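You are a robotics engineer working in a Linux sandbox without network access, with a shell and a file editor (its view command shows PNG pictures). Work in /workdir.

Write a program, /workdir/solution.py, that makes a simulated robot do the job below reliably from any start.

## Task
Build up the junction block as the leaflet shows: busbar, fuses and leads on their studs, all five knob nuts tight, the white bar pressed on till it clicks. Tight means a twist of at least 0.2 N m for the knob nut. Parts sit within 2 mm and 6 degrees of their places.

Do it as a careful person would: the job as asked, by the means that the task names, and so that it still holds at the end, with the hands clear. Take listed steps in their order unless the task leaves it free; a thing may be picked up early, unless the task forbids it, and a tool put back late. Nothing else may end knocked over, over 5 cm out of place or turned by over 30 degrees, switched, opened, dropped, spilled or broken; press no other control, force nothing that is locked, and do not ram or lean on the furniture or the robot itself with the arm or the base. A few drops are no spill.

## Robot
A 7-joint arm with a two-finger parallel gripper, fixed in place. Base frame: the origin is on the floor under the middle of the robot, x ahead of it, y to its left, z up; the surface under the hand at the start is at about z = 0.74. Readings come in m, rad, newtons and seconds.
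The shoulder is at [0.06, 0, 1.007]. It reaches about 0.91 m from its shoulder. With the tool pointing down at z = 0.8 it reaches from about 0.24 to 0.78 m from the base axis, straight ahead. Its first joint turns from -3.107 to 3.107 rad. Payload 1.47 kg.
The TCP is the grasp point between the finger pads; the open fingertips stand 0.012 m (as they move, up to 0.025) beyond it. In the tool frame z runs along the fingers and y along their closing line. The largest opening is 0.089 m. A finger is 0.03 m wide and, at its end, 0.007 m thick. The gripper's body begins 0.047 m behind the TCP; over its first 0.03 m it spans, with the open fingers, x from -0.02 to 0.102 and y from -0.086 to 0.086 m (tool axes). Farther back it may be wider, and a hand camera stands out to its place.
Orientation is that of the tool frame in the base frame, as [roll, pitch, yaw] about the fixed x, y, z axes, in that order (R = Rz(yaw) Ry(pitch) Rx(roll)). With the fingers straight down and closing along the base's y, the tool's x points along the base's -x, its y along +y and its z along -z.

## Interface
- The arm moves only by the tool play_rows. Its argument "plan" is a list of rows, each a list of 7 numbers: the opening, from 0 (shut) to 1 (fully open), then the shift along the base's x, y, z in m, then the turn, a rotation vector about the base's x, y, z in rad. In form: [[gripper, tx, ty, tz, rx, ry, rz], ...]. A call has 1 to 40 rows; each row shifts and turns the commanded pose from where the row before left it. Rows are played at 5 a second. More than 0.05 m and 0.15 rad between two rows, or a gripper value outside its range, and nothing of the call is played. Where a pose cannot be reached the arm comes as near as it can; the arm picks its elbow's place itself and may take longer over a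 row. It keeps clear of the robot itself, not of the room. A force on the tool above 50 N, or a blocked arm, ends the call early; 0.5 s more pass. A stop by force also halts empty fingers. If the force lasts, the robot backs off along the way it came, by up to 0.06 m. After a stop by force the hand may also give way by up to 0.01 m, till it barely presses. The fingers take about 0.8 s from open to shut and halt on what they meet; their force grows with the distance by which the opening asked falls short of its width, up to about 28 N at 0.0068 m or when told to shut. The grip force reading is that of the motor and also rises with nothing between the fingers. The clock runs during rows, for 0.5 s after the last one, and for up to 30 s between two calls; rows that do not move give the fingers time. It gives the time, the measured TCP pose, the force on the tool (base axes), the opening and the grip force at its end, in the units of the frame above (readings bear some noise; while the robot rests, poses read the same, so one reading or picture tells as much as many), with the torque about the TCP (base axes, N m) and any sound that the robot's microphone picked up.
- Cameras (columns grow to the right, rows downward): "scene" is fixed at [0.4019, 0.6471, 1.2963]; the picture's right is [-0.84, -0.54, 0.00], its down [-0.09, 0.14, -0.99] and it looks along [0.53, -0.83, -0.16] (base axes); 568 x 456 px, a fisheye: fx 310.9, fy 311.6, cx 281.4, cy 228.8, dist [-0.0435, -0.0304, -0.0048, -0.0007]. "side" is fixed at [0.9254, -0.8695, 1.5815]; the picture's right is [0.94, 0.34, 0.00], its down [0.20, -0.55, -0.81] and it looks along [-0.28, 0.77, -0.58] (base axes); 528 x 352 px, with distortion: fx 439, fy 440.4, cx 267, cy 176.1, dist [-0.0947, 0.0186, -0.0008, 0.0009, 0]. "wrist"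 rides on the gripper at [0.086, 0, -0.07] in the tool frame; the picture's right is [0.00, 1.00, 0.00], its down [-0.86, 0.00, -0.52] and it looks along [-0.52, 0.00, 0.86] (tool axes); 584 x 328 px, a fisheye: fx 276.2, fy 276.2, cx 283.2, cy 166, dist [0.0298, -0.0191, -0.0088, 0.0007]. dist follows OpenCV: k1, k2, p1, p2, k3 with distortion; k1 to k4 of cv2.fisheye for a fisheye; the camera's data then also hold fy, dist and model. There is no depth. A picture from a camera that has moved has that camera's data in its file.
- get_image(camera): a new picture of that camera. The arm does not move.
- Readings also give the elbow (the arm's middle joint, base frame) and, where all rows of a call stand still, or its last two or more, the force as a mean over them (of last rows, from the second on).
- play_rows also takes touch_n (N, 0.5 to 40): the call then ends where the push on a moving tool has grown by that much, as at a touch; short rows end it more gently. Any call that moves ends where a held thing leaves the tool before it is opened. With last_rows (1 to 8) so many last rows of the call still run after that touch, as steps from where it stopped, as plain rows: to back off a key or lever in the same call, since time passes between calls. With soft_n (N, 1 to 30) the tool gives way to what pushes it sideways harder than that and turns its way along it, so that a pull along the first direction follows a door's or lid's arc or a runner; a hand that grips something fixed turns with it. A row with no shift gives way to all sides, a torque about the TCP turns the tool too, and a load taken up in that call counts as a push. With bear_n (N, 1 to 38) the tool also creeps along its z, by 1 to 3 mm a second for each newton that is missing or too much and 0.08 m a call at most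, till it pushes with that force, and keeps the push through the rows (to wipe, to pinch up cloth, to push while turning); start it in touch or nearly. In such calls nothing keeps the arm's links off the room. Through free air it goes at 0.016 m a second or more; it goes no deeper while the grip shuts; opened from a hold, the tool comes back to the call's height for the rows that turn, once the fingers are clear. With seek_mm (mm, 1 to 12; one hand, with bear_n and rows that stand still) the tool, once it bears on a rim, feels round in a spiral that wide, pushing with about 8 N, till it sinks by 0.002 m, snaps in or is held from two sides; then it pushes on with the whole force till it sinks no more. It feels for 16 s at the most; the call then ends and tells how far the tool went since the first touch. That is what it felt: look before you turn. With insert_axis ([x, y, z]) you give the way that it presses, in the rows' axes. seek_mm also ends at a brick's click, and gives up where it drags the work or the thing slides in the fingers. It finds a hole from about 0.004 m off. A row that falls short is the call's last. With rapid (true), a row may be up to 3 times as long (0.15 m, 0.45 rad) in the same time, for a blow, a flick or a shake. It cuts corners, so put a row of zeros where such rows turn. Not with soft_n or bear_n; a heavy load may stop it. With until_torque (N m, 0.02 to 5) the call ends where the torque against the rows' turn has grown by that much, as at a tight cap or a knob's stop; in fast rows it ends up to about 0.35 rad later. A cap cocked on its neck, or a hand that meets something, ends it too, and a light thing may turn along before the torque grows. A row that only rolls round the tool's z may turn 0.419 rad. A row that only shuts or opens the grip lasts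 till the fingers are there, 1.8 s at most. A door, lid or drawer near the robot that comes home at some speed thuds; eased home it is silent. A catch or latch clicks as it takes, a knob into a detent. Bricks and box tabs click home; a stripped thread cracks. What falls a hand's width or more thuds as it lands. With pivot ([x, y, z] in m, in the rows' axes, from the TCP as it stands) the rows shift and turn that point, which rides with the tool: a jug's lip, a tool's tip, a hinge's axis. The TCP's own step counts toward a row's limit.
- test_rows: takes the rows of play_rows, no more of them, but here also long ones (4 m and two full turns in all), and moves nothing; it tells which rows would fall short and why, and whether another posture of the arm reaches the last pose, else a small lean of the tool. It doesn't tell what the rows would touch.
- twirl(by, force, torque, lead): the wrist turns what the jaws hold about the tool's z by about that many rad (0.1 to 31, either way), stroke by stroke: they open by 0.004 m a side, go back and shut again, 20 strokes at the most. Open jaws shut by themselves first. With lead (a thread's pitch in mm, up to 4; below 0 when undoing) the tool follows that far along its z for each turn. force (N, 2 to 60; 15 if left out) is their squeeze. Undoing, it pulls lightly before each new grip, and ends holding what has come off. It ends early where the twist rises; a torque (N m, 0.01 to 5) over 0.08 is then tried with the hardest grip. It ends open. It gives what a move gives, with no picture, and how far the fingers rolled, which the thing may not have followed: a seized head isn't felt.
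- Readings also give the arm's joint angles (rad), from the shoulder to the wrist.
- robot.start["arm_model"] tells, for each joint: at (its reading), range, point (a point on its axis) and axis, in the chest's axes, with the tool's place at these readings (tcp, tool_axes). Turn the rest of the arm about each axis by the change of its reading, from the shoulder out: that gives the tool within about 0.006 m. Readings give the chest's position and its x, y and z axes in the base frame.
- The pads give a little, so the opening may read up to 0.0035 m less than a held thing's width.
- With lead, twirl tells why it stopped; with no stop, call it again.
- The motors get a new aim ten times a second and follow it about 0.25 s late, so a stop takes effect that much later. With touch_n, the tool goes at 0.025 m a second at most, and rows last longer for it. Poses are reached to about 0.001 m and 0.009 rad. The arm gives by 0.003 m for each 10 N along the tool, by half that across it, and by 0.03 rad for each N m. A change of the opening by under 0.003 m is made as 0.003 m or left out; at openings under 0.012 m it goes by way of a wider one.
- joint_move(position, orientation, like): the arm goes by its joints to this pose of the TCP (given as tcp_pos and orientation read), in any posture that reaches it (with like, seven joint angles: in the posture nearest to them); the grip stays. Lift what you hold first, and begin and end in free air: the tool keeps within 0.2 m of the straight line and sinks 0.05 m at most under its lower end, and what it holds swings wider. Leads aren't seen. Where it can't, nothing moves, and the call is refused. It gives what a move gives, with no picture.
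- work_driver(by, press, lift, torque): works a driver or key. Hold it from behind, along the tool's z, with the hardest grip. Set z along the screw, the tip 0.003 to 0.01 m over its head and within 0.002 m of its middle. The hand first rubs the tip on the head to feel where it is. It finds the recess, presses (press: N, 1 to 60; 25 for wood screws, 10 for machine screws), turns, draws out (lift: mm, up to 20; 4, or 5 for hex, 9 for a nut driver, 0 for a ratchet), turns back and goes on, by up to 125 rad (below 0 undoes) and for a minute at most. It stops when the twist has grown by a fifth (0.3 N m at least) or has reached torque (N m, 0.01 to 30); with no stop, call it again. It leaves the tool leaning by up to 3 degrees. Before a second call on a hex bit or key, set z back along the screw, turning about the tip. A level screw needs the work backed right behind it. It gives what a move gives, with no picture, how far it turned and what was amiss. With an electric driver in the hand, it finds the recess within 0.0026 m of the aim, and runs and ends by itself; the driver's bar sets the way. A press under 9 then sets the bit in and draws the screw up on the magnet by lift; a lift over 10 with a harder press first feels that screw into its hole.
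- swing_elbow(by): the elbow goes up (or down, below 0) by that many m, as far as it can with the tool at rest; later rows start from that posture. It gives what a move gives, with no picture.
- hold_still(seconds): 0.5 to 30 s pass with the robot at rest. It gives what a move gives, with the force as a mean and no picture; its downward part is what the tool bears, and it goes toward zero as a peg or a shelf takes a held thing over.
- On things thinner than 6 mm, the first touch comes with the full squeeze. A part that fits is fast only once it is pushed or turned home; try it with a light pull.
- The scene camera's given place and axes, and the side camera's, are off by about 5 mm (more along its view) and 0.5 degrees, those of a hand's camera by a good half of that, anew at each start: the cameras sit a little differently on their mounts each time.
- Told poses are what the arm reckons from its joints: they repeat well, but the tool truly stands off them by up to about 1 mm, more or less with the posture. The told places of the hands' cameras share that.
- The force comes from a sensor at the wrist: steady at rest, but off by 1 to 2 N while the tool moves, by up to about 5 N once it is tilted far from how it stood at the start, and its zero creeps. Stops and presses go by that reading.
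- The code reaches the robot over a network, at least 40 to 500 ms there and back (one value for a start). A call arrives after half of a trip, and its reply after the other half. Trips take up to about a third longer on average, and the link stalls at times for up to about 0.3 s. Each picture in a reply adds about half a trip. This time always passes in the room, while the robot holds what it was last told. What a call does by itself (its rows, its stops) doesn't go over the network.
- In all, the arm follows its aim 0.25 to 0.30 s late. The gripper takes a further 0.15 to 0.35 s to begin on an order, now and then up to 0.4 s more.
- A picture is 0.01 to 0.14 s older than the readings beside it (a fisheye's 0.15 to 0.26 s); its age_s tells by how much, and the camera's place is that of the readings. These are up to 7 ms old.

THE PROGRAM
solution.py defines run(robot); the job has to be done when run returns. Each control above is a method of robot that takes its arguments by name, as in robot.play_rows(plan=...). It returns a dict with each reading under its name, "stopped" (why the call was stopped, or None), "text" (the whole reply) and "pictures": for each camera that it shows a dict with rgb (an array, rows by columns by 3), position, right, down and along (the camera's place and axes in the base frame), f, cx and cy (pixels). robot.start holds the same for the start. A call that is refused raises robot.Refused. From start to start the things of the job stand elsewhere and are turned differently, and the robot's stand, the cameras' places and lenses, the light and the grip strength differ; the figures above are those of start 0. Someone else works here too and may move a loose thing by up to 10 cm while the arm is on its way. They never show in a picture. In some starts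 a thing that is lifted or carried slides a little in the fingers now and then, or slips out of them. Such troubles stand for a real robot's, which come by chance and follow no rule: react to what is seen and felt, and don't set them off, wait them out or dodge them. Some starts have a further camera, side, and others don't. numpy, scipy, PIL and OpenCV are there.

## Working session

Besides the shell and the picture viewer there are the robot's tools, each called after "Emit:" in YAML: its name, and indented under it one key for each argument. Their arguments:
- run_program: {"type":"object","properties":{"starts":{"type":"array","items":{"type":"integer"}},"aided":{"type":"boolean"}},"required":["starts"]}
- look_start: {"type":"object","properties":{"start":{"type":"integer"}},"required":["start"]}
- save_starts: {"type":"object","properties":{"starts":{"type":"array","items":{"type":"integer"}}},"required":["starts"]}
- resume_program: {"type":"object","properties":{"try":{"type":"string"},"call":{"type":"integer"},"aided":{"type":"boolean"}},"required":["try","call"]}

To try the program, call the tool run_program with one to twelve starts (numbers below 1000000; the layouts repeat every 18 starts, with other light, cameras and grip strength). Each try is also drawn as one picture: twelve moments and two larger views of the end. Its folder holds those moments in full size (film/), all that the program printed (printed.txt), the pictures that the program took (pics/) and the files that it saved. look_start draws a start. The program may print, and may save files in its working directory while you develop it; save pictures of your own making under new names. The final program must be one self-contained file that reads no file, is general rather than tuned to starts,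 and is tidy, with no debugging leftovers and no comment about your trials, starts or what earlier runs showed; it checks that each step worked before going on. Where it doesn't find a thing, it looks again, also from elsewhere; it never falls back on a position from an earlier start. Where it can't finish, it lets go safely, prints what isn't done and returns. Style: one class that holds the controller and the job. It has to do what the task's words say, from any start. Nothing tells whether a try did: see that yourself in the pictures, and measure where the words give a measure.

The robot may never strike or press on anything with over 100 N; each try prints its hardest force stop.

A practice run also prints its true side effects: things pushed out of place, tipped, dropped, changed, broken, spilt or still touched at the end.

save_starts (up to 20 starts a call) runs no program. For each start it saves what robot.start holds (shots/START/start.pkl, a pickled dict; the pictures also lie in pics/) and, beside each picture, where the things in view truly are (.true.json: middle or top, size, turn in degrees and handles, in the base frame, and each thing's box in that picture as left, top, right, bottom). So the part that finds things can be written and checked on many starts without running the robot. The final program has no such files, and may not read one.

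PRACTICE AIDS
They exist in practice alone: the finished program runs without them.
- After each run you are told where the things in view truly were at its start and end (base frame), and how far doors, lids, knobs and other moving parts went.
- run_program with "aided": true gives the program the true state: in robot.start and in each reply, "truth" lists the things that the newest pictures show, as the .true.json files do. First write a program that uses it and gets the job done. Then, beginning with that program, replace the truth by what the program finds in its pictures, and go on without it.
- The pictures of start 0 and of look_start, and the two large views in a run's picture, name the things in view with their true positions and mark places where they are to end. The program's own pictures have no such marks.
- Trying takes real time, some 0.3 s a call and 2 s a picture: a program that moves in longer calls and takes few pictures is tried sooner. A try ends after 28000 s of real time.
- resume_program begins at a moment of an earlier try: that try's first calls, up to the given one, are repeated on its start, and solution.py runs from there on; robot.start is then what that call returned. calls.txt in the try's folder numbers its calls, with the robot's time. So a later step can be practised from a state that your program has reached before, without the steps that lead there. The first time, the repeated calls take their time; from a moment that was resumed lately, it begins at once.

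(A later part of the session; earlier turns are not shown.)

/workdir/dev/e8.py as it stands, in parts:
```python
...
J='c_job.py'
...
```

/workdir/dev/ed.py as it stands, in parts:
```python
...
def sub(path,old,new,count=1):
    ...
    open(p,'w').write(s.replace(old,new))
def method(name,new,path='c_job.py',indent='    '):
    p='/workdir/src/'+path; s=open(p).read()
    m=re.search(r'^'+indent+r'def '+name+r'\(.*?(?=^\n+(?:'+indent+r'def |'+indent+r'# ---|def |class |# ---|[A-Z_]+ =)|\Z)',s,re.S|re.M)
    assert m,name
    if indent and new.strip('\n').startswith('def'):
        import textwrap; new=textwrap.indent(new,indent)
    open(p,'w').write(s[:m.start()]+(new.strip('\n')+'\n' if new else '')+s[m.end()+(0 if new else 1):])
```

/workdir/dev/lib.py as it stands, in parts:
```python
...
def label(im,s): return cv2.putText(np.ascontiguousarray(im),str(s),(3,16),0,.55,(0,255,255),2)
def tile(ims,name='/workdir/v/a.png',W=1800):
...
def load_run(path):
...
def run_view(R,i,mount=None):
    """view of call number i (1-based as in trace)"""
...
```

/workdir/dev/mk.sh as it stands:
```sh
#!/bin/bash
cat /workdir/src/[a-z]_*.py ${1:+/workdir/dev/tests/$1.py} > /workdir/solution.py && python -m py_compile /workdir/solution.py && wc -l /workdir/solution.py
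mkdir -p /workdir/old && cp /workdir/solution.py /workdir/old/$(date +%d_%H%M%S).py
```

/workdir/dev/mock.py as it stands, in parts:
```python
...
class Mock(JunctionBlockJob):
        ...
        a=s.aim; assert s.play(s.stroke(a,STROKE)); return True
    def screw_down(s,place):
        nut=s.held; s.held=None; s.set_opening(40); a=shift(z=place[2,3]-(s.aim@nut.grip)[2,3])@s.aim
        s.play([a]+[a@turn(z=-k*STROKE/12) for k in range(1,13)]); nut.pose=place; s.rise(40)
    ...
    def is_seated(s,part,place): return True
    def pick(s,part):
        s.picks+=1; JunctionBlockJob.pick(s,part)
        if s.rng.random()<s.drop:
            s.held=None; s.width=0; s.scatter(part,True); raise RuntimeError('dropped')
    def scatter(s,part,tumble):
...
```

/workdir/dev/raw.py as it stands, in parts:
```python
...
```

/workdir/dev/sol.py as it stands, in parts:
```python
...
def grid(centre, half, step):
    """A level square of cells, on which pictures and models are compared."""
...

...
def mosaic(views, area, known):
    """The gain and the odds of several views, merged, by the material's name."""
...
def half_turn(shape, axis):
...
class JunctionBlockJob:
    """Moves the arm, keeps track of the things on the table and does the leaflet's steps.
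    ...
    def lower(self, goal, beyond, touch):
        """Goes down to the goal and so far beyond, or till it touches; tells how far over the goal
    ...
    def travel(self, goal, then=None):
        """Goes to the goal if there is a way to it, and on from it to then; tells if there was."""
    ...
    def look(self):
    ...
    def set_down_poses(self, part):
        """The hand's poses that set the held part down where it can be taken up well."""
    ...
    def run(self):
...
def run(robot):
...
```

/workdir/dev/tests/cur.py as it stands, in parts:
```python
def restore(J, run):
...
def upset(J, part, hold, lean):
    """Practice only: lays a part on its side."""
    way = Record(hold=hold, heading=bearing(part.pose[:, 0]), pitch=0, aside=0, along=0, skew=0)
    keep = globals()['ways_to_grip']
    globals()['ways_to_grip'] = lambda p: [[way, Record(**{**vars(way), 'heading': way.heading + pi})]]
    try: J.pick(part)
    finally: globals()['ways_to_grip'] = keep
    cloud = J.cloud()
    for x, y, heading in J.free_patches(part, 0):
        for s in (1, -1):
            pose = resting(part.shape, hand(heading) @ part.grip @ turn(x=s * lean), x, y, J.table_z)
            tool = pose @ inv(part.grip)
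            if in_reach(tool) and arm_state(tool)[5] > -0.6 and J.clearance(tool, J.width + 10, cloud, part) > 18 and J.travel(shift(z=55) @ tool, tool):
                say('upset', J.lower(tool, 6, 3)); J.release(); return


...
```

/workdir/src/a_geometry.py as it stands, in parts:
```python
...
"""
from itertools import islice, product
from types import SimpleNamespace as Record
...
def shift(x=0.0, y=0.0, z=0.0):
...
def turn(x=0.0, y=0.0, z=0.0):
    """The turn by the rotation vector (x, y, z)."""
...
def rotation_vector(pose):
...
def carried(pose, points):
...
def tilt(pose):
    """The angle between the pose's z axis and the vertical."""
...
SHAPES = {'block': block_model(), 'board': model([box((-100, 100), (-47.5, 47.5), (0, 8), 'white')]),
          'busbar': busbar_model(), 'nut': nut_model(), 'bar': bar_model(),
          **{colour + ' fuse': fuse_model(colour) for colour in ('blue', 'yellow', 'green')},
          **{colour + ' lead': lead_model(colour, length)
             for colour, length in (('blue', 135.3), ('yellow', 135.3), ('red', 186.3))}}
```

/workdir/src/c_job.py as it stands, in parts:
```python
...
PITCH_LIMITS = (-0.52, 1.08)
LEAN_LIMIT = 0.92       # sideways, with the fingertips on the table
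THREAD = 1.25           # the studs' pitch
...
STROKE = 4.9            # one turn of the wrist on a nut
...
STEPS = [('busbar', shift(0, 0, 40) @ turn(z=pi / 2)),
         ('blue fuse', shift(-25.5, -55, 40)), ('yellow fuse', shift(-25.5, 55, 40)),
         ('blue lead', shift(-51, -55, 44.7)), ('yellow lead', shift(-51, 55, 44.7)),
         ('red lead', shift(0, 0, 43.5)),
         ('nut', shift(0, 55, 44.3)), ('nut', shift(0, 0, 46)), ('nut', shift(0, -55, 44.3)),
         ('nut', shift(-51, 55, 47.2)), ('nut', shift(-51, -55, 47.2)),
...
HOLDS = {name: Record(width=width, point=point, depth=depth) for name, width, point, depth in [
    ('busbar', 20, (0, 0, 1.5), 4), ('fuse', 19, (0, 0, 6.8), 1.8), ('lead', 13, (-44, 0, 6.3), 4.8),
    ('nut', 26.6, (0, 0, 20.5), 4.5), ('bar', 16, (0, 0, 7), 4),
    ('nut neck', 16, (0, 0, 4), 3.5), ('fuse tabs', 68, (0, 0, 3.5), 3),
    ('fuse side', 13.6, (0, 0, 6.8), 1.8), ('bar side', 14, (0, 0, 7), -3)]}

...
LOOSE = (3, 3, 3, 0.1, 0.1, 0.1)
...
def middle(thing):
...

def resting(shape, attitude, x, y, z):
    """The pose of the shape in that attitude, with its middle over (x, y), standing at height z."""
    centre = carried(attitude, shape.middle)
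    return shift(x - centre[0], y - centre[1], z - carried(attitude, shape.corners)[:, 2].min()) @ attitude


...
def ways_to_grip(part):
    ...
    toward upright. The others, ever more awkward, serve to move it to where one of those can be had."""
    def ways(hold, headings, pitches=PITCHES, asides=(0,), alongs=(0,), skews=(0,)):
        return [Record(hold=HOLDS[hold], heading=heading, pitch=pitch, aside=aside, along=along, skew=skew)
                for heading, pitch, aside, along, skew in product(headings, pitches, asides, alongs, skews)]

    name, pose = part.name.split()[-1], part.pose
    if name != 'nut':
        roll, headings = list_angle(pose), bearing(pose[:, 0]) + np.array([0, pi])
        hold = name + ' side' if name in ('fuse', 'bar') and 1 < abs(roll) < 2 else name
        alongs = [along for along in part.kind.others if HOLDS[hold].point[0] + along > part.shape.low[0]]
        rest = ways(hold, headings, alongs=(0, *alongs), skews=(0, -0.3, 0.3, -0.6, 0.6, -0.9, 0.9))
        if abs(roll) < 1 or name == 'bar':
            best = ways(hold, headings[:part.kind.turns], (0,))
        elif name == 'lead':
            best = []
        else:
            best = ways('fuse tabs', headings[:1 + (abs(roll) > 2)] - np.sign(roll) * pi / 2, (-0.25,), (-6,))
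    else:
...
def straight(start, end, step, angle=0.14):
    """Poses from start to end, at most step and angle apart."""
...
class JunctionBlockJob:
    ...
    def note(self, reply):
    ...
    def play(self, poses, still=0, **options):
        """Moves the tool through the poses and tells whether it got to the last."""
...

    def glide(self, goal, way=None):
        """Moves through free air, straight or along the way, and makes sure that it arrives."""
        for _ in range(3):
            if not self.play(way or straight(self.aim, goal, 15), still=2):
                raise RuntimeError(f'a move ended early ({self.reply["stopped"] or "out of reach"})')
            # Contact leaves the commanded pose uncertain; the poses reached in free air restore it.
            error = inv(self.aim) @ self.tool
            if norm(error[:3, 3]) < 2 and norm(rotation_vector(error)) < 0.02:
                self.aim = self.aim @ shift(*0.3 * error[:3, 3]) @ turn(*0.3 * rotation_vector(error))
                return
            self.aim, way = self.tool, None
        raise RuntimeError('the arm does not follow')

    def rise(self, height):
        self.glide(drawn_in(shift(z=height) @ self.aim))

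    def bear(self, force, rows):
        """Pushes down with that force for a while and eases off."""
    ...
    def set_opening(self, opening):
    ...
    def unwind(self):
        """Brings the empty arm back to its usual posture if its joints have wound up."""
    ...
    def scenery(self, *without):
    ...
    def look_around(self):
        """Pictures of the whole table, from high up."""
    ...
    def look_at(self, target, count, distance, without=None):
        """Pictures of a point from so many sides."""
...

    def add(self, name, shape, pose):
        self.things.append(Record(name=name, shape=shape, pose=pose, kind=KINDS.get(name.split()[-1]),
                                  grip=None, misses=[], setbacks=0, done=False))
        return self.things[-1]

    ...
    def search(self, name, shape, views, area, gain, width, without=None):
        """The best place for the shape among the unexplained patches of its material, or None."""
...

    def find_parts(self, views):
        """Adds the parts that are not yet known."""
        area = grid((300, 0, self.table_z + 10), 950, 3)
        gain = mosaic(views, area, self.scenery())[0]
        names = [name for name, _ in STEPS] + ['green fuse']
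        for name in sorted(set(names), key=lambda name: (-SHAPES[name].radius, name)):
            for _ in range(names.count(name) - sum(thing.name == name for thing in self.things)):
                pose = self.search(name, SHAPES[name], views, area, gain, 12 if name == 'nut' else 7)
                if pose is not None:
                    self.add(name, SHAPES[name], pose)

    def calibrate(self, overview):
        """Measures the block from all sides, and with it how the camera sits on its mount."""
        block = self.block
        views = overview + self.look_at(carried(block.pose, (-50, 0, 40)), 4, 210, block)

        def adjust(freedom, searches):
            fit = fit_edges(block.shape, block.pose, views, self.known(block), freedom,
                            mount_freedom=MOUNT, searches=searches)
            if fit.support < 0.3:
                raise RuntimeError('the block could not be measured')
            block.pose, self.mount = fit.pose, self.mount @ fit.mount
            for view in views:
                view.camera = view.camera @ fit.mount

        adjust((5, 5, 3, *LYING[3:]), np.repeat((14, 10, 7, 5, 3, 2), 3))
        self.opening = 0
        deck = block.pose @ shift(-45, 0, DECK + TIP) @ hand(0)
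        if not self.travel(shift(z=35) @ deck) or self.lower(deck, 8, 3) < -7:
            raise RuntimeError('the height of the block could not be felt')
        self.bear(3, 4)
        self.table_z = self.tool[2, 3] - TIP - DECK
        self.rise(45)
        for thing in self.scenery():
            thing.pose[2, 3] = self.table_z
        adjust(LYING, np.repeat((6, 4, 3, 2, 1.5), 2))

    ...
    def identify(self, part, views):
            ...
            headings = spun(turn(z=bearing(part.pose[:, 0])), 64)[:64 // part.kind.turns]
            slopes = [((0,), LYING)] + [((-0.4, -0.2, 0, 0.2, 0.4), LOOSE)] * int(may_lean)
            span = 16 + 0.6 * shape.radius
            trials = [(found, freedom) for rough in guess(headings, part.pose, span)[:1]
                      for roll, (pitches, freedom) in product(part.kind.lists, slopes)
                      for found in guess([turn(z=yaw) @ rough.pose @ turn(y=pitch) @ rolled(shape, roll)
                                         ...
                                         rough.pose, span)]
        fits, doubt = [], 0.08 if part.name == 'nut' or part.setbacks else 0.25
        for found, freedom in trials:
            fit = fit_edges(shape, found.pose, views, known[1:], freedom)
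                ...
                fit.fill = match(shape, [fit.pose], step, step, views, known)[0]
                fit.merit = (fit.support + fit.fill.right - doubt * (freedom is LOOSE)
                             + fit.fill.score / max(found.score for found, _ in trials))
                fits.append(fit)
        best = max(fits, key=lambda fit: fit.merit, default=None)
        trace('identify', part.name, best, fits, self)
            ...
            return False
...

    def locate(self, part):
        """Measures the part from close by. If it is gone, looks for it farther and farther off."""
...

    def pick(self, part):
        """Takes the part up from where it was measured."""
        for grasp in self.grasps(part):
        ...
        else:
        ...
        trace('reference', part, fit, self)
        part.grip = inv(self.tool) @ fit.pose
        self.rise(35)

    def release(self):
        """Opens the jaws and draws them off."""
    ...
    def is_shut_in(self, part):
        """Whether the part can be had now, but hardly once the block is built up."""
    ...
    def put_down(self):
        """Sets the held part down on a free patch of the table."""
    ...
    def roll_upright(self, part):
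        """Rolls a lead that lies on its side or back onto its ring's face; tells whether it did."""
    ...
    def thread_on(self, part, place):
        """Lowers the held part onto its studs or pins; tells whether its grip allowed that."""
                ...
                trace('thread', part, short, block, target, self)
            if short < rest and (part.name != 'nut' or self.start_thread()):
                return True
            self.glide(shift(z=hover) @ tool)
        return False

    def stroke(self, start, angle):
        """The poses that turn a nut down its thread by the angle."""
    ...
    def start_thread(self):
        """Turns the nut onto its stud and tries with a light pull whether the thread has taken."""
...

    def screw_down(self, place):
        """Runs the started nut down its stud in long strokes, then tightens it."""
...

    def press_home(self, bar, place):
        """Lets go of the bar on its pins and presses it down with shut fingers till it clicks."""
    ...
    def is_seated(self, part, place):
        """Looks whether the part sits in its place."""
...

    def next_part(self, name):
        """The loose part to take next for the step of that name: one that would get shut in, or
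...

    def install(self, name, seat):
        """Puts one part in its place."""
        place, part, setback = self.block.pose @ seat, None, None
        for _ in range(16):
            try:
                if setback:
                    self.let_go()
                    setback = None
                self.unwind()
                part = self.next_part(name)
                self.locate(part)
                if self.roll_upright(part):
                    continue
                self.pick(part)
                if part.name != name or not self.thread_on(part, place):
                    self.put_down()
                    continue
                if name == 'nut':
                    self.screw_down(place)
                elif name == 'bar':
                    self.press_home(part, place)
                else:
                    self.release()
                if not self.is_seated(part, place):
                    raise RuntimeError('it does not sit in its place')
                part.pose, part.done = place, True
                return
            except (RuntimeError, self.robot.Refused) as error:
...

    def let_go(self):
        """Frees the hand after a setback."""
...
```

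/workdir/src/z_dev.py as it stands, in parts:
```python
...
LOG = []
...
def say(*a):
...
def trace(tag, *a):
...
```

View /workdir/v/a.png

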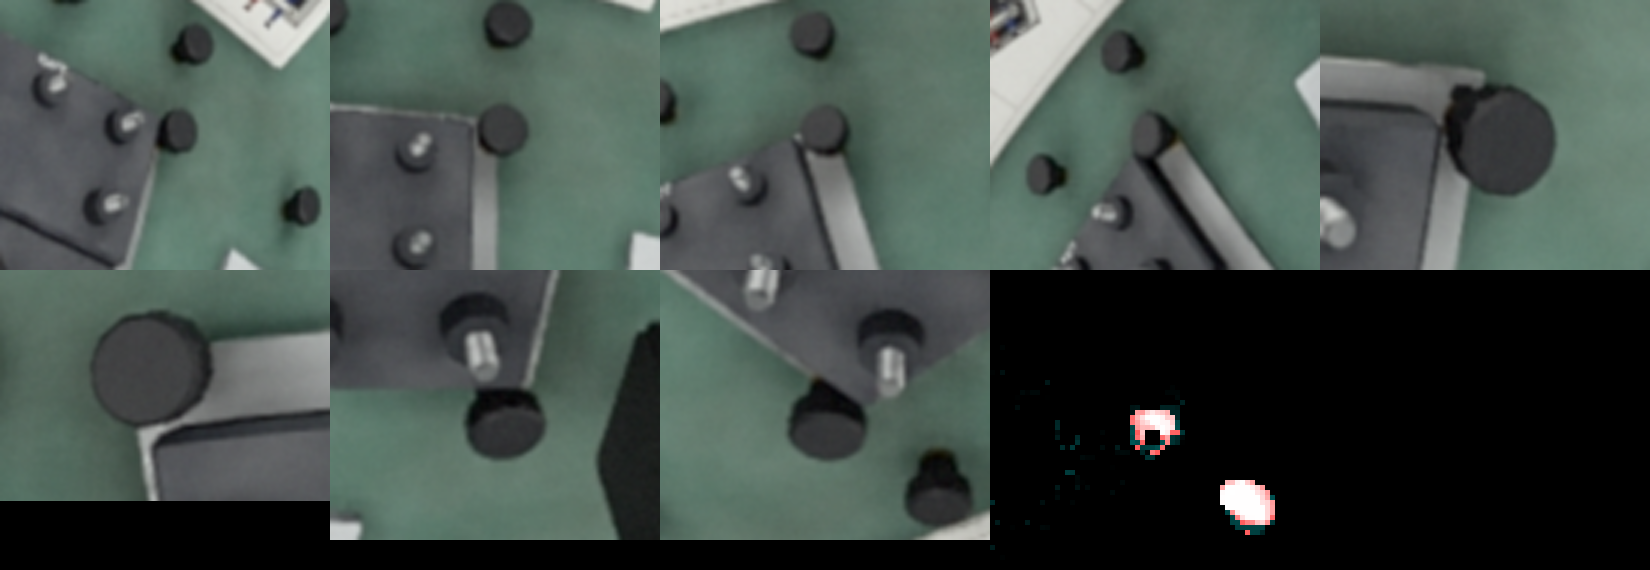

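```bash
cd /workdir/dev; cat > e11.py <<'EOF'
from ed import *
method('glide','''
def glide(self, goal, way=None):
    """Moves through free air, straight or along the way, and makes sure that it arrives."""
    for tolerance in (2, 2, 3, 4):
        if not self.play(way or straight(self.aim, goal, 15), still=2):
            raise RuntimeError(f'a move ended early ({self.reply["stopped"] or "out of reach"})')
        # An error comes partly from friction in the joints, which the next move clears, and
        # partly from contacts, which leave the commanded pose uncertain.
        error = inv(self.aim) @ self.tool
        move, rotation = error[:3, 3], rotation_vector(error)
        arrived = max(norm(move), 100 * norm(rotation)) < tolerance
        share = 0.3 if arrived else 0.55
        self.aim, way = self.aim @ shift(*share * move) @ turn(*share * rotation), None
        if arrived:
            return
    raise RuntimeError('the arm does not follow')
''')
sub('c_job.py',"""('bar side', 14, (0, 0, 7), -3)]}""","""('bar side', 14, (0, 0, 7), -3),
    ('bar back', 16, (0, 0, 7), -3)]}""")
sub('c_job.py',"""        hold = name + ' side' if name in ('fuse', 'bar') and 1 < abs(roll) < 2 else name
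""","""        hold = name + ('', ' side', ' back')[min(int(abs(roll)), 2)]
        hold = hold if hold in HOLDS else name
""")
sub('c_job.py',"LEAN_LIMIT = 0.92 ","LEAN_LIMIT = 0.95 ")
# prior
sub('c_job.py',"""                fit.merit = (fit.support + fit.fill.right - doubt * (freedom is LOOSE)
                             + fit.fill.score / max(found.score for found, _ in trials))
""","""                fit.merit = (fit.support + fit.fill.right - doubt * (freedom is LOOSE)
                             + fit.fill.score / max(found.score for found, _ in trials)
                             - 0.15 * (untouched and tilt(fit.pose) > 1))
""")
sub('c_job.py',"""        fits, doubt = [], 0.08 if part.name == 'nut' or part.setbacks else 0.25
""","""        untouched = part.name != 'nut' and not part.setbacks    # then it most likely lies flat
        fits, doubt = [], 0.25 if untouched else 0.08
""")
method('find_parts','''
def find_parts(self, views):
    """Adds the parts that are not yet known: first the plain ones, then fainter and higher ones."""
    names = [name for name, _ in STEPS] + ['green fuse']
    for height, width in ((10, 12), (10, 7), (30, 7)):
        missing = Counter(names) - Counter(thing.name for thing in self.things)
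        if missing:
            area = grid((300, 0, self.table_z + height), 950, 3)
            gain = mosaic(views, area, self.scenery())[0]
        for name in sorted(missing.elements(), key=lambda name: (-SHAPES[name].radius, name)):
            pose = self.search(name, SHAPES[name], views, area, gain, width if name == 'nut' else 7)
            if pose is not None:
                self.add(name, SHAPES[name], pose)
''')
sub('a_geometry.py',"from itertools import","from collections import Counter\nfrom itertools import")
# nut left on its stud
sub('c_job.py','''    def pick(self, part):
        """Takes the part up from where it was measured."""''','''    def take_hold(self, part):
        """Grips the part where it was measured."""''')
sub('c_job.py','''        part.grip = inv(self.tool) @ fit.pose
        self.rise(35)
''','''        part.grip = inv(self.tool) @ fit.pose
''')
method('screw_down','''
def run_down(self, nut, place):
    """Runs the started nut down its stud in long strokes."""
    left = nut.pose[2, 3] - place[2, 3]
    end = self.aim @ shift(*carried(nut.grip, HOLDS['nut'].point)[:2])
    self.held = None
    while left > 1.6:
        self.set_opening(self.width + 8)
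        self.glide(end)
        self.play([end @ turn(z=-part * STROKE) for part in np.arange(1, 13) / 12])
        self.set_opening(0)
        if abs(self.width - HOLDS['nut'].width) > 2.5:
            raise RuntimeError('it came off its stud')
        turned = self.play(self.stroke(self.aim, STROKE), until_torque=0.15)
        trace('stroke', left, turned, place, self)
        if not turned:
            break
        end, left = self.aim, left - STROKE / (2 * pi) * THREAD

def tighten(self, place):
    """Turns the nut between the jaws till it is tight."""
    self.held = None
    for _ in range(5):
        self.note(self.robot.twirl(by=12, force=15, lead=THREAD, torque=0.3))
        self.aim, self.opening = self.tool, self.width
        trace('twirl', place, self)
        if 'torque asked for' in self.reply['text']:
            return self.rise(40)
    raise RuntimeError('it did not come tight')
''')
method('next_part','''
def next_part(self, name, place):
    """The loose part to take next for the step: a nut left on its stud, a part that would get
    shut in, or else the nearest of that name. None if there is none."""
    loose = [thing for thing in self.things
             if not thing.done and thing.name in (later for later, _ in self.to_do)]
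    parts = ([part for part in loose if is_on_stud(part, place)]
             or [part for part in loose if part.setbacks < 3 and self.is_shut_in(part)]
             or [part for part in loose if part.name == name])
    return min(parts, default=None, key=lambda part: norm(middle(part) - self.block.pose[:3, 3])
               + 300 * (tilt(part.pose) > 2) + 1000 * (part.setbacks // 3))

def attempt(self, part, name, place):
    """Works on the part for the step of that name; tells whether the step is then done."""
    self.locate(part)
    if self.roll_upright(part):
        return False
    self.take_hold(part)
    if not is_on_stud(part, place):
        self.rise(35)
        if part.name != name or not self.thread_on(part, place):
            self.put_down()
            return False
        if name == 'nut':
            self.run_down(part, place)
    if name == 'nut':
        self.tighten(place)
    elif name == 'bar':
        self.press_home(part, place)
    else:
        self.release()
    if not self.is_seated(part, place):
        raise RuntimeError('it does not sit in its place')
    part.pose, part.done = place, True
    return True
''')
method('install','''
def install(self, name, seat):
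    """Puts one part in its place."""
    place, part, setback, searches = self.block.pose @ seat, None, None, 0
    for _ in range(20):
        try:
            if setback:
                self.let_go()
                setback = None
            self.unwind()
            part = self.next_part(name, place)
            if part:
                if self.attempt(part, name, place):
                    return
            elif searches < 4:
                searches += 1
                self.find_parts(self.look_around() if searches % 2 else self.look_over_block())
            else:
                setback = 'it was not found'
                break
        except (RuntimeError, self.robot.Refused) as error:
            setback = error
            if part:
                part.setbacks += 1
            print(f'{name}: {error}')
    raise RuntimeError(f'{name}: {setback or "it could not be brought onto its place"}')
''')
sub('c_job.py','''    def add(self, name, shape, pose):''','''    def look_over_block(self):
        return self.look_at(carried(self.block.pose, (-50, 0, 40)), 4, 210, self.block)

    def add(self, name, shape, pose):''')
sub('c_job.py',"views = overview + self.look_at(carried(block.pose, (-50, 0, 40)), 4, 210, block)","views = overview + self.look_over_block()")
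sub('c_job.py','''def resting(shape''','''def is_on_stud(part, place):
    return (part.name == 'nut' and norm((part.pose - place)[:2, 3]) < 4 and tilt(part.pose) < 0.25
            and part.pose[2, 3] < place[2, 3] + 12)


def resting(shape''')
sub('c_job.py','''            if short < rest and (part.name != 'nut' or self.start_thread()):
                return True
''','''            if short < rest and (part.name != 'nut' or self.start_thread()):
                part.pose = self.aim @ part.grip
                return True
''')
EOF
python e11.py && ./mk.sh && grep -n "def stroke" -B28 ../src/c_job.py | head -50
```

```text
1634 /workdir/solution.py
830-    def thread_on(self, part, place):
831-        """Lowers the held part onto its studs or pins; tells whether its grip allowed that."""
832-        hover, rest = part.kind.hover, part.kind.rest
833-        if not any(self.travel(shift(z=hover) @ tool, tool) for tool in self.seat_poses(part, place)):
834-            return False
835-        for nudge in NUDGES if part.name == 'nut' else NUDGES[:2]:
836-            view = self.look()
837-            self.check_grip(view)
838-            part.pose = self.tool @ part.grip
839-            block = fit_edges(self.block.shape, self.block.pose, [view], self.known(self.block), SETTLED,
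840-                              searches=(2, 1.5))
841-            target = block.pose @ inv(self.block.pose) @ place @ shift(*nudge)
842-            tool = min(self.seat_poses(part, target), key=lambda tool: norm(tool - self.aim), default=None)
843-            if tool is None or norm(rotation_vector(tool @ inv(self.aim))) > 0.5:
844-                return False
845-            self.play(straight(self.aim, shift(z=hover - 2) @ tool, 10))
846-            short = self.lower(tool, 2, 3)
847-            trace('thread', part, short, block, target, self)
848-            if short > rest and part.name != 'nut':
849-                self.play([], still=6, bear_n=3, seek_mm=3)
850-                self.aim, short = self.tool, self.tool[2, 3] - tool[2, 3]
851-                trace('thread', part, short, block, target, self)
852-            if short < rest and (part.name != 'nut' or self.start_thread()):
853-                part.pose = self.aim @ part.grip
854-                return True
855-            self.glide(shift(z=hover) @ tool)
856-        return False
857-
858:    def stroke(self, start, angle):
```

```bash
cd /workdir/dev; python - <<'EOF'
s=open('mock.py').read()
s=s.replace("""    def screw_down(s,place):
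        nut=s.held; s.held=None;""","""    def tighten(s,place): pass
    def run_down(s,nut,place):
        s.held=None;""").replace("""    def pick(s,part):
        s.picks+=1; JunctionBlockJob.pick(s,part)""","""    def take_hold(s,part):
        s.picks+=1; JunctionBlockJob.take_hold(s,part)""").replace("s.held=None; s.width=0; s.scatter","s.rise(35); s.held=None; s.width=0; s.scatter")
open('mock.py','w').write(s)
s=open('tests/common.txt').read().replace("try: J.pick(part)","try: J.take_hold(part); J.rise(35)")
open('tests/common.txt','w').write(s)
EOF
cat tests/common.txt > tests/cur.py; cat >> tests/cur.py <<'EOF'


def script(J):
    restore(J, '036_start104')
    bar = next(t for t in J.things if t.name == 'bar')
    bar.pose, bar.setbacks = J.block.pose @ STEPS[-1][1] @ half_turn(bar.shape, (1, 0, 0)), 1
    J.to_do = STEPS[-1:]
    J.take_stock = lambda: None
    J.run()
EOF
./mk.sh cur; sed -n 586,594p ../runs/036_start104/calls.txt | cut -c1-150
```

```text
1670 /workdir/solution.py
586 1289.8 s play_rows
587 1292.3 s play_rows
588 1294.7 s play_rows
589 1296.3 s play_rows
590 1298.5 s play_rows
591 1301.8 s test_rows
592 1304.0 s play_rows
593 1304.1 s get_image
594 1304.5 s test_rows
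```

Emit:
resume_program:
  try: "036_start104"
  call: 590
  aided: true

```text
start 104: the program ran to its end; ended at 2038 s after 442 calls; force stops 0; side effects: none; picture: runs/037_start104/film.png
truly, at the start (base frame, m): copper busbar middle [0.511, -0.028, 0.759], turned -95.0 degrees; yellow strip fuse middle [0.601, 0.08, 0.747], turned -151.0 degrees; blue strip fuse middle [0.411, -0.201, 0.747], turned -149.0 degrees; red battery lead middle [0.456, 0.48, 0.746], turned -89.0 degrees; yellow battery lead middle [0.393, 0.391, 0.746], turned -93.0 degrees; blue battery lead middle [0.601, 0.546, 0.746], turned -73.0 degrees; knob nut middle [0.703, 0.006, 0.754], turned 44.0 degrees; knob nut middle [0.643, 0.312, 0.754], turned 70.0 degrees; knob nut middle [0.626, 0.188, 0.754], turned 62.0 degrees; knob nut middle [0.361, -0.116, 0.754], turned -154.0 degrees; knob nut middle [0.497, 0.072, 0.762], turned 151.0 degrees; white clamp bar middle [0.369, 0.653, 0.747], turned 10.0 degrees
truly, at the end (base frame, m): copper busbar middle [0.546, 0.25, 0.781], turned 90.0 degrees; yellow strip fuse middle [0.52, 0.305, 0.787], turned -89.0 degrees; blue strip fuse middle [0.52, 0.194, 0.787], turned -90.0 degrees; red battery lead middle [0.458, 0.25, 0.789], turned -90.0 degrees; yellow battery lead middle [0.432, 0.305, 0.791], turned -90.0 degrees; blue battery lead middle [0.432, 0.195, 0.791], turned -90.0 degrees; knob nut middle [0.495, 0.305, 0.801], turned -51.0 degrees; knob nut middle [0.545, 0.25, 0.8], turned 94.0 degrees; knob nut middle [0.545, 0.305, 0.798], turned 157.0 degrees; knob nut middle [0.495, 0.195, 0.801], turned -66.0 degrees; knob nut middle [0.545, 0.195, 0.798], turned -112.0 degrees; white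 clamp bar middle [0.404, 0.44, 0.747], turned -142.0 degrees
Stopped: bar: it could not be brought onto its place. Not done: bar
```

```bash
cd /workdir; head -40 runs/037_start104/trace.txt | cut -c1-200; cd dev; python raw.py 037_start104 12 27 | cut -c1-250
```

```text
#9 t=1310 identify bar at [409.8 249.5 806. ] yaw 90 tilt 0.0 list 0 sup 0.66 right 0.99 news 0.89 [(0, 2.65), (1, 2.55), (89, 2.32)] TRUE [0.2 0.5 0. ] tilt 180
#12 t=1317 hover [ 0.03  0.21 -0.  ] sup 0.94 right 0.99 cost 0.2 state [  0.62 429.65 833.5   -2.19   0.     0.  ] q7 2.19
#15 t=1322 gripped short 0.0 F=[ 0.9 -0.4 -0.3] Tz=0.10 w=15.9 
#16 t=1322 reference [-0.2 0.3 0.0 | [-0.   0.1  0.2]] 0.77  w=15.9 TRUE [-0.3 -0.5  0. ] tilt 179
#20 t=1334 down short 1.2 F=[-0.5 -0.5 -0.3] Tz=0.05 w=15.9 [  0.96 571.39 767.8   -0.54  -0.81   0.49]
#31 t=1352 identify bar at [402.  437.4 747. ] yaw -156 tilt 0.0 list 0 sup 0.59 right 0.93 news 0.90 [(0, 2.51), (89, 2.42)] TRUE [ 0.   0.6 -0. ] tilt 180
#34 t=1357 hover [-0.01 -0.13 -0.  ] sup 0.72 right 0.99 cost 0.3 state [  0.91 555.21 774.5   -0.5    0.     0.  ] q7 0.508
#37 t=1363 gripped short 0.0 F=[-0.4  0.1 -0.5] Tz=0.02 w=15.9 
#38 t=1363 reference [-0.0 0.4 -0.0 | [-0.  -0.   0.1]] 0.69  w=15.9 TRUE [ 0.2 -0.9 -0. ] tilt 180
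#42 t=1372 down short 1.1 F=[-0.4 -0.7 -0.2] Tz=0.07 w=15.9 [  0.96 566.69 767.7   -0.29  -0.91   0.27]
#53 t=1389 identify bar at [404.8 439.3 747. ] yaw -143 tilt 0.0 list 0 sup 0.68 right 0.96 news 0.94 [(0, 2.66), (89, 2.4)] TRUE [0.2 0.7 0. ] tilt 180
#56 t=1395 hover [ 0.01 -0.06 -0.  ] sup 0.67 right 0.98 cost 0.3 state [  0.91 558.4  774.5   -0.25   0.     0.  ] q7 0.309
#59 t=1400 gripped short 0.0 F=[ 0.1  0.2 -0.2] Tz=0.00 w=15.9 
#60 t=1400 reference [-0.3 0.3 0.0 | [-0.  0. -0.]] 0.65  w=15.9 TRUE [ 0.6 -0.3  0. ] tilt 179
#64 t=1408 down short 1.4 F=[-0.3 -0.8 -0.4] Tz=0.05 w=15.9 [  0.96 565.92 767.7   -0.29  -0.91   0.27]
#75 t=1426 identify bar at [404.6 438.3 747. ] yaw -143 tilt 0.0 list 0 sup 0.65 right 0.95 news 0.92 [(0, 2.61), (89, 2.43)] TRUE [0.4 0.7 0. ] tilt 180
#78 t=1431 hover [ 0.07 -0.07 -0.  ] sup 0.68 right 0.98 cost 0.3 state [  0.9  557.6  774.5   -0.25   0.     0.  ] q7 0.318
#81 t=1436 gripped short 0.0 F=[ 0.1 -0.4 -0.2] Tz=0.01 w=15.9 
#82 t=1436 reference [-0.2 0.2 0.0 | [-0.   0.1  0. ]] 0.65  w=15.9 TRUE [ 0.6 -0.4  0. ] tilt 179
#86 t=1445 down short 1.4 F=[-0.1 -0.6 -0.4] Tz=0.03 w=15.9 [  0.96 565.68 767.8   -0.29  -0.91   0.27]
#97 t=1462 identify bar at [402.6 440.7 747. ] yaw -142 tilt 0.0 list -0 sup 0.68 right 0.95 news 0.92 [(0, 2.63), (89, 2.42)] TRUE [ 0.4  0.3 -0. ] tilt 180
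#100 t=1468 hover [ 0.1 -0.4 -0. ] sup 0.70 right 0.98 cost 0.3 state [  0.91 558.17 774.5   -0.24   0.     0.  ] q7 0.342
#103 t=1474 gripped short 0.0 F=[-0.2  0.2 -0.6] Tz=0.01 w=15.9 
#104 t=1474 reference [-0.3 0.2 0.0 | [-0.  0.  0.]] 0.65  w=15.9 TRUE [ 0.6 -0.6  0. ] tilt 180
#108 t=1482 down short 1.3 F=[-0.2 -0.6 -0.1] Tz=0.04 w=15.9 [  0.96 565.92 767.7   -0.29  -0.91   0.27]
#119 t=1500 identify bar at [403.7 440.8 747. ] yaw -142 tilt 0.0 list 0 sup 0.65 right 0.94 news 0.92 [(0, 2.58), (89, 2.34)] TRUE [0.3 0.2 0. ] tilt 180
#122 t=1505 hover [ 0.3  -0.53 -0.  ] sup 0.64 right 0.98 cost 0.3 state [  0.91 558.94 774.5   -0.24   0.     0.  ] q7 0.349
#125 t=1510 gripped short 0.0 F=[ 0.2  0.3 -0.3] Tz=0.00 w=15.9 
#126 t=1510 reference [-0.2 0.2 0.0 | [-0.   0.1  0. ]] 0.62  w=15.9 TRUE [ 0.4 -0.5  0. ] tilt 180
#130 t=1519 down short 1.6 F=[-0.6 -0.7 -0.2] Tz=0.08 w=15.9 [  0.96 566.17 767.9   -0.29  -0.91   0.27]
#141 t=1536 identify bar at [404.4 439.6 747. ] yaw -142 tilt 0.0 list -0 sup 0.63 right 0.95 news 0.93 [(0, 2.58), (89, 2.42)] TRUE [0.6 0.4 0. ] tilt 180
#144 t=1541 hover [ 0.26 -0.36 -0.  ] sup 0.67 right 0.99 cost 0.3 state [  0.91 558.46 774.5   -0.24   0.     0.  ] q7 0.358
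#147 t=1546 gripped short 0.0 F=[ 0.  -0.3 -0.2] Tz=0.00 w=15.9 
#148 t=1546 reference [-0.2 0.1 0.0 | [-0.  0.  0.]] 0.64  w=15.9 TRUE [-0.1 -0.6 -0. ] tilt 179
#152 t=1555 down short 1.3 F=[-0.6 -0.6 -0.4] Tz=0.05 w=15.9 [  0.96 565.95 767.9   -0.29  -0.91   0.27]
#163 t=1573 identify bar at [403.  440.3 747. ] yaw -142 tilt 0.0 list -0 sup 0.67 right 0.95 news 0.93 [(0, 2.62), (89, 2.39)] TRUE [-0.   0.7  0. ] tilt 180
#166 t=1578 hover [ 0.23 -0.37 -0.  ] sup 0.69 right 0.98 cost 0.3 state [  0.91 558.16 774.5   -0.24   0.     0.  ] q7 0.374
#169 t=1583 gripped short 0.0 F=[-0.3 -0.2 -0.5] Tz=0.01 w=15.9 
#170 t=1583 reference [-0.2 0.1 0.0 | [-0.   0.1 -0. ]] 0.65  w=15.9 TRUE [ 0.5 -0.7 -0. ] tilt 180
#174 t=1592 down short 1.5 F=[-0.7 -0.5 -0.7] Tz=0.06 w=15.9 [  0.96 565.45 767.8   -0.29  -0.91   0.27]
12 get_image
13 play_rows 1 g0.32 sum [ 0.3  0.1 -4.9] [ 0.  0. -0.] {} -> [409.1 250.  864.2] [-2.19 -0.    0.  ] F [-0.2, 0.0, -0.6] T [0.0, -0.03, 0.01] w 0.0284  
14 play_rows 9 g0.32 sum [  0.   0. -30.] [0. 0. 0.] {'touch_n': 4} -> [408.8 249.7 833.6] [-2.19 -0.    0.  ] F [0.0, 0.0, -0.6] T [0.01, 0.01, 0.01] w 0.0284  
15 play_rows 2 g0.00 sum [0. 0. 0.] [0. 0. 0.] {} -> [409.5 249.9 833.9] [-2.19 -0.    0.  ] F [1.6, -0.8, 0.3] T [0.15, -0.04, 0.1] w 0.0159  
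16 get_image
17 play_rows 5 g0.00 sum [ 0.  0. 35.] [0. 0. 0.] {} -> [409.4 249.8 869.3] [-2.19 -0.    0.  ] F [0.1, -0.3, -1.0] T [0.05, 0.01, 0.0] w 0.0159  
18 test_rows 
19 play_rows 27 g0.00 sum [-19.6 216.7 -62.1] [-1.13  0.46  1.75] {} -> [389.8 466.  807.3] [-0.54 -0.81  0.49] F [-0.7, -0.2, -1.4] T [-0.08, -0.03, 0.08] w 0.0159  
20 play_rows 13 g0.00 sum [  0.1   0.1 -46.2] [-0.  0.  0.] {'touch_n': 3} -> [389.8 466.4 767.8] [-0.54 -0.81  0.49] F [-0.5, -0.5, -0.3] T [-0.04, 0.01, 0.05] w 0.0159 stopped in row 12: the force on the tool changed b 
21 play_rows 2 g0.24 sum [0. 0. 0.] [0. 0. 0.] {} -> [390.3 466.5 769. ] [-0.54 -0.81  0.49] F [0.1, -0.1, 1.7] T [-0.08, -0.03, 0.05] w 0.0208  
22 play_rows 9 g0.24 sum [-6.5 12.4 42. ] [0. 0. 0.] {} -> [384.  478.6 809.7] [-0.56 -0.81  0.51] F [-0.2, -0.6, -0.7] T [-0.02, 0.02, 0.05] w 0.0208  
23 test_rows 
24 play_rows 11 g1.00 sum [ 24.4 -28.6  30.8] [0.85 0.42 0.08] {} -> [407.6 450.3 841.1] [-0.4  0.   0. ] F [-0.2, -0.5, -0.8] T [0.07, -0.03, 0.01] w 0.0888  
25 get_image
26 test_rows 
27 play_rows 14 g1.00 sum [-13.8   4.3  -0.2] [ 0.  -0.   1.6] {} -> [394.2 454.2 840.9] [ 1.18 -0.   -0.  ] F [0.1, -0.5, -0.7] T [0.09, 0.01, 0.0] w 0.0888  
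```

```bash
cd /workdir/dev; cat tests/common.txt > tests/cur.py; cat >> tests/cur.py <<'EOF'


def tell(J, tag):
    J.look(); t = [x for x in LOG[-1][2]['truth'] if 'clamp' in x['name']]
    say(len(LOG), tag, t and (t[0]['centre'], t[0]['tilt']), J.tool[:3, 3], J.width, J.reply['ft_force'])


def script(J):
    restore(J, '036_start104')
    bar = next(t for t in J.things if t.name == 'bar')
    bar.pose, bar.setbacks = J.block.pose @ STEPS[-1][1] @ half_turn(bar.shape, (1, 0, 0)), 1
    J.to_do = STEPS[-1:]
    J.locate(bar); J.take_hold(bar); J.rise(35)
    for tool in islice(J.set_down_poses(bar), 40):
        if J.travel(shift(z=40) @ tool, tool): break
    tell(J, 'hover')
    say(J.lower(tool, 6, 3)); tell(J, 'down')
    J.set_opening(J.width + 5); tell(J, 'open')
    out = -J.aim[:3, 2] * (1, 1, 0); out /= norm(out)
    for k in range(4):
        J.play([shift(*2 * out) @ J.aim], still=2); tell(J, 'back')
EOF
./mk.sh cur
```

```text
1682 /workdir/solution.py
```

Emit:
resume_program:
  try: "036_start104"
  call: 590
  aided: true

```text
start 104: the program ran to its end; ended at 1341 s after 33 calls; force stops 0; side effects: none; picture: runs/038_start104/film.png
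truly, at the start (base frame, m): copper busbar middle [0.511, -0.028, 0.759], turned -95.0 degrees; yellow strip fuse middle [0.601, 0.08, 0.747], turned -151.0 degrees; blue strip fuse middle [0.411, -0.201, 0.747], turned -149.0 degrees; red battery lead middle [0.456, 0.48, 0.746], turned -89.0 degrees; yellow battery lead middle [0.393, 0.391, 0.746], turned -93.0 degrees; blue battery lead middle [0.601, 0.546, 0.746], turned -73.0 degrees; knob nut middle [0.703, 0.006, 0.754], turned 44.0 degrees; knob nut middle [0.643, 0.312, 0.754], turned 70.0 degrees; knob nut middle [0.626, 0.188, 0.754], turned 62.0 degrees; knob nut middle [0.361, -0.116, 0.754], turned -154.0 degrees; knob nut middle [0.497, 0.072, 0.762], turned 151.0 degrees; white clamp bar middle [0.369, 0.653, 0.747], turned 10.0 degrees
truly, at the end (base frame, m): copper busbar middle [0.546, 0.25, 0.781], turned 90.0 degrees; yellow strip fuse middle [0.52, 0.305, 0.787], turned -89.0 degrees; blue strip fuse middle [0.52, 0.194, 0.787], turned -90.0 degrees; red battery lead middle [0.458, 0.25, 0.789], turned -90.0 degrees; yellow battery lead middle [0.432, 0.305, 0.791], turned -90.0 degrees; blue battery lead middle [0.432, 0.195, 0.791], turned -90.0 degrees; knob nut middle [0.495, 0.305, 0.801], turned -51.0 degrees; knob nut middle [0.545, 0.25, 0.8], turned 94.0 degrees; knob nut middle [0.545, 0.305, 0.798], turned 157.0 degrees; knob nut middle [0.495, 0.195, 0.801], turned -66.0 degrees; knob nut middle [0.545, 0.195, 0.798], turned -112.0 degrees; white clamp bar middle [0.402, 0.439, 0.747], turned -156.0 degrees
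```

```bash
cd /workdir; cat runs/038_start104/trace.txt | cut -c1-200; cd dev; cat > t45.py <<'EOF'
from lib import *
R=load_run(sys.argv[1]); L=R['log']
idx=[i+1 for i,e in enumerate(L) if e[0]=='get_image'][-int(sys.argv[2]):]
tile([label(cv2.resize((255*(run_view(R,i).image[130:328,130:440,::-1].clip(0,255)/255)**.7).astype(np.uint8),None,fx=1.9,fy=1.9,interpolation=cv2.INTER_CUBIC),i) for i in idx])
EOF
python t45.py 038_start104 6
```

```text
#9 t=1309 identify bar at [409.7 249.5 806. ] yaw 90 tilt 0.0 list 0 sup 0.65 right 0.99 news 0.89 [(0, 2.63), (1, 2.54), (90, 2.33)] TRUE [0.3 0.5 0. ] tilt 180
#12 t=1316 hover [-0.02  0.15 -0.  ] sup 0.93 right 0.99 cost 0.2 state [  0.62 429.62 833.5   -2.19   0.     0.  ] q7 2.189
#15 t=1321 gripped short 0.0 F=[-0.5 -0.3 -0.3] Tz=0.00 w=15.9 
#16 t=1321 reference [-0.4 0.1 0.0 | [-0.   0.1  0.2]] 0.80  w=15.9 TRUE [-0.4 -0.6 -0. ] tilt 179
20 hover ([0.399, 0.446, 0.791], 126) [390.2 466.6 807. ] 15.9 [0.1, -0.3, -1.2]
1.2375673400546248
22 down ([0.399, 0.446, 0.752], 126) [390.6 466.2 767.7] 15.9 [-0.2, -0.9, -0.4]
24 open ([0.402, 0.439, 0.747], 180) [391.  466.7 768.6] 20.8 [0.1, -0.6, 1.8]
26 back ([0.402, 0.439, 0.747], 180) [389.8 468.2 768.5] 20.8 [1.0, -0.8, 1.6]
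28 back ([0.402, 0.439, 0.747], 180) [388.8 470.4 768.6] 20.8 [-1.4, -2.0, 1.4]
30 back ([0.402, 0.439, 0.747], 180) [388.4 471.  767.9] 20.8 [0.6, -1.4, 1.4]
32 back ([0.402, 0.439, 0.747], 180) [387.5 473.1 768.4] 20.8 [-0.7, -1.3, 1.5]
cpu 7.748715267000001 table 740.0 mount [-0.8 0.3 -2.4 | [0.3 0.5 0.1]] block [545.2 249.3 740.0 | [0. 0. 0.]]
```

View /workdir/v/a.png

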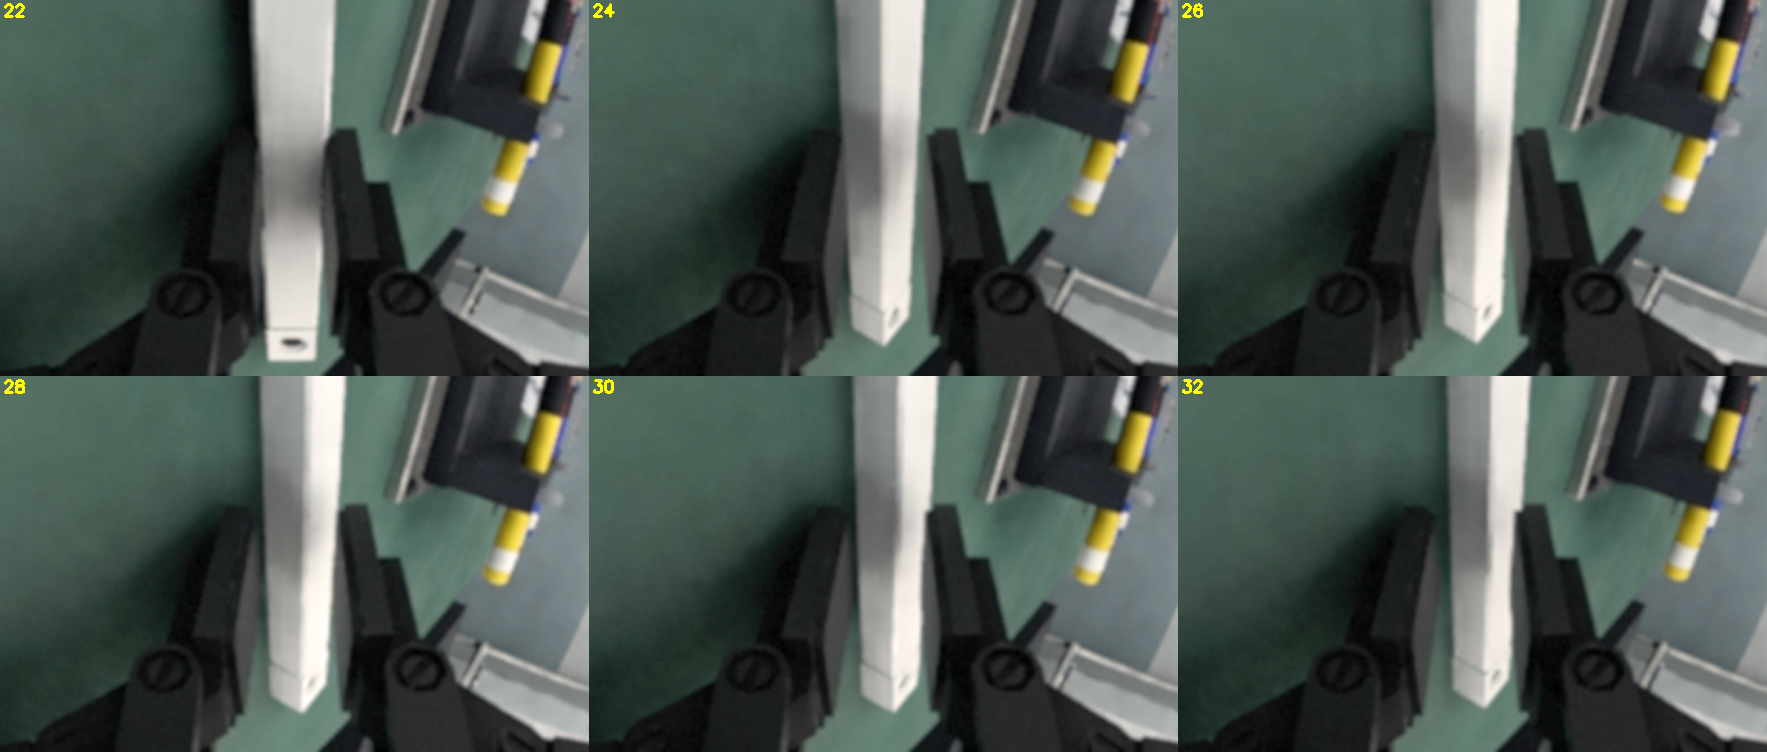

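```bash
cd /workdir/dev; cat tests/common.txt > tests/cur.py; cat >> tests/cur.py <<'EOF'


def tell(J, tag):
    J.look(); t = [x for x in LOG[-1][2]['truth'] if 'clamp' in x['name']]
    say(len(LOG), 'TELL', tag, t and (t[0]['centre'], t[0]['tilt']))


def script(J):
    restore(J, '036_start104')
    bar = next(t for t in J.things if t.name == 'bar')
    bar.pose, bar.setbacks = J.block.pose @ STEPS[-1][1] @ half_turn(bar.shape, (1, 0, 0)), 1
    J.to_do = STEPS[-1:]
    variants = [(15, 3, 2, 5), (15, 3, 2, 5), (25, 2, 2, 5), (25, 2, 2, 5), (10, 4, 2, 5), (10, 4, 2, 5), (15, 3, 4, 8), (15, 3, 4, 8)] * 2
    while variants:
        J.unwind(); J.locate(bar)
        flat = abs(bar.pose[2, 2]) > .7
        if bar.pose[2, 2] > .7: bar.pose = bar.pose @ half_turn(bar.shape, (1, 0, 0))
        step, n, up, extra = variants.pop(0) if flat else variants[0]
        J.take_hold(bar); J.rise(35)
        for tool in islice(J.set_down_poses(bar), 40):
            if J.travel(shift(z=40) @ tool, tool): break
        J.lower(tool, 6, 3)
        J.play([shift(z=up) @ J.aim])
        bar.pose, J.held = J.tool @ bar.grip, None
        out = -J.aim[:3, 2] * (1, 1, 0); out /= norm(out)
        J.opening = J.width + extra
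        J.play([shift(*k * step * out) @ J.aim for k in range(1, n + 1)])
        J.rise(40); tell(J, (flat, step, n, up, extra, bar.pose[:3, 3].round()))
EOF
./mk.sh cur
```

```text
1689 /workdir/solution.py
```

Emit:
resume_program:
  try: "036_start104"
  call: 590
  aided: true

```text
start 104: the program ran to its end; ended at 1560 s after 164 calls; force stops 0; side effects: none; picture: runs/039_start104/film.png
truly, at the start (base frame, m): copper busbar middle [0.511, -0.028, 0.759], turned -95.0 degrees; yellow strip fuse middle [0.601, 0.08, 0.747], turned -151.0 degrees; blue strip fuse middle [0.411, -0.201, 0.747], turned -149.0 degrees; red battery lead middle [0.456, 0.48, 0.746], turned -89.0 degrees; yellow battery lead middle [0.393, 0.391, 0.746], turned -93.0 degrees; blue battery lead middle [0.601, 0.546, 0.746], turned -73.0 degrees; knob nut middle [0.703, 0.006, 0.754], turned 44.0 degrees; knob nut middle [0.643, 0.312, 0.754], turned 70.0 degrees; knob nut middle [0.626, 0.188, 0.754], turned 62.0 degrees; knob nut middle [0.361, -0.116, 0.754], turned -154.0 degrees; knob nut middle [0.497, 0.072, 0.762], turned 151.0 degrees; white clamp bar middle [0.369, 0.653, 0.747], turned 10.0 degrees
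truly, at the end (base frame, m): copper busbar middle [0.546, 0.25, 0.781], turned 90.0 degrees; yellow strip fuse middle [0.52, 0.305, 0.787], turned -89.0 degrees; blue strip fuse middle [0.52, 0.194, 0.787], turned -90.0 degrees; red battery lead middle [0.458, 0.25, 0.789], turned -90.0 degrees; yellow battery lead middle [0.432, 0.305, 0.791], turned -90.0 degrees; blue battery lead middle [0.432, 0.195, 0.791], turned -90.0 degrees; knob nut middle [0.495, 0.305, 0.801], turned -51.0 degrees; knob nut middle [0.545, 0.25, 0.8], turned 94.0 degrees; knob nut middle [0.545, 0.305, 0.798], turned 157.0 degrees; knob nut middle [0.495, 0.195, 0.801], turned -66.0 degrees; knob nut middle [0.545, 0.195, 0.798], turned -112.0 degrees; white clamp bar middle [0.414, 0.448, 0.747], turned -127.0 degrees
):
  File "solution.py", line 1629, in run
    script(job) if 'script' in globals() else job.run()
    ~~~~~~^^^^^
  File "solution.py", line 1682, in script
    if J.travel(shift(z=40) @ tool, tool): break
       ~~~~~~~~^^^^^^^^^^^^^^^^^^^^^^^^^^
  File "solution.py", line 834, in travel
    self.glide(goal, way)
    ~~~~~~~~~~^^^^^^^^^^^
  File "solution.py", line 740, in glide
    raise RuntimeError(f'a move ended early ({self.reply["stopped"] or "out of reach"})')
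RuntimeError: a move ended early (stopped in row 5: the held thing left the tool; the commanded pose is now the measured one)
```

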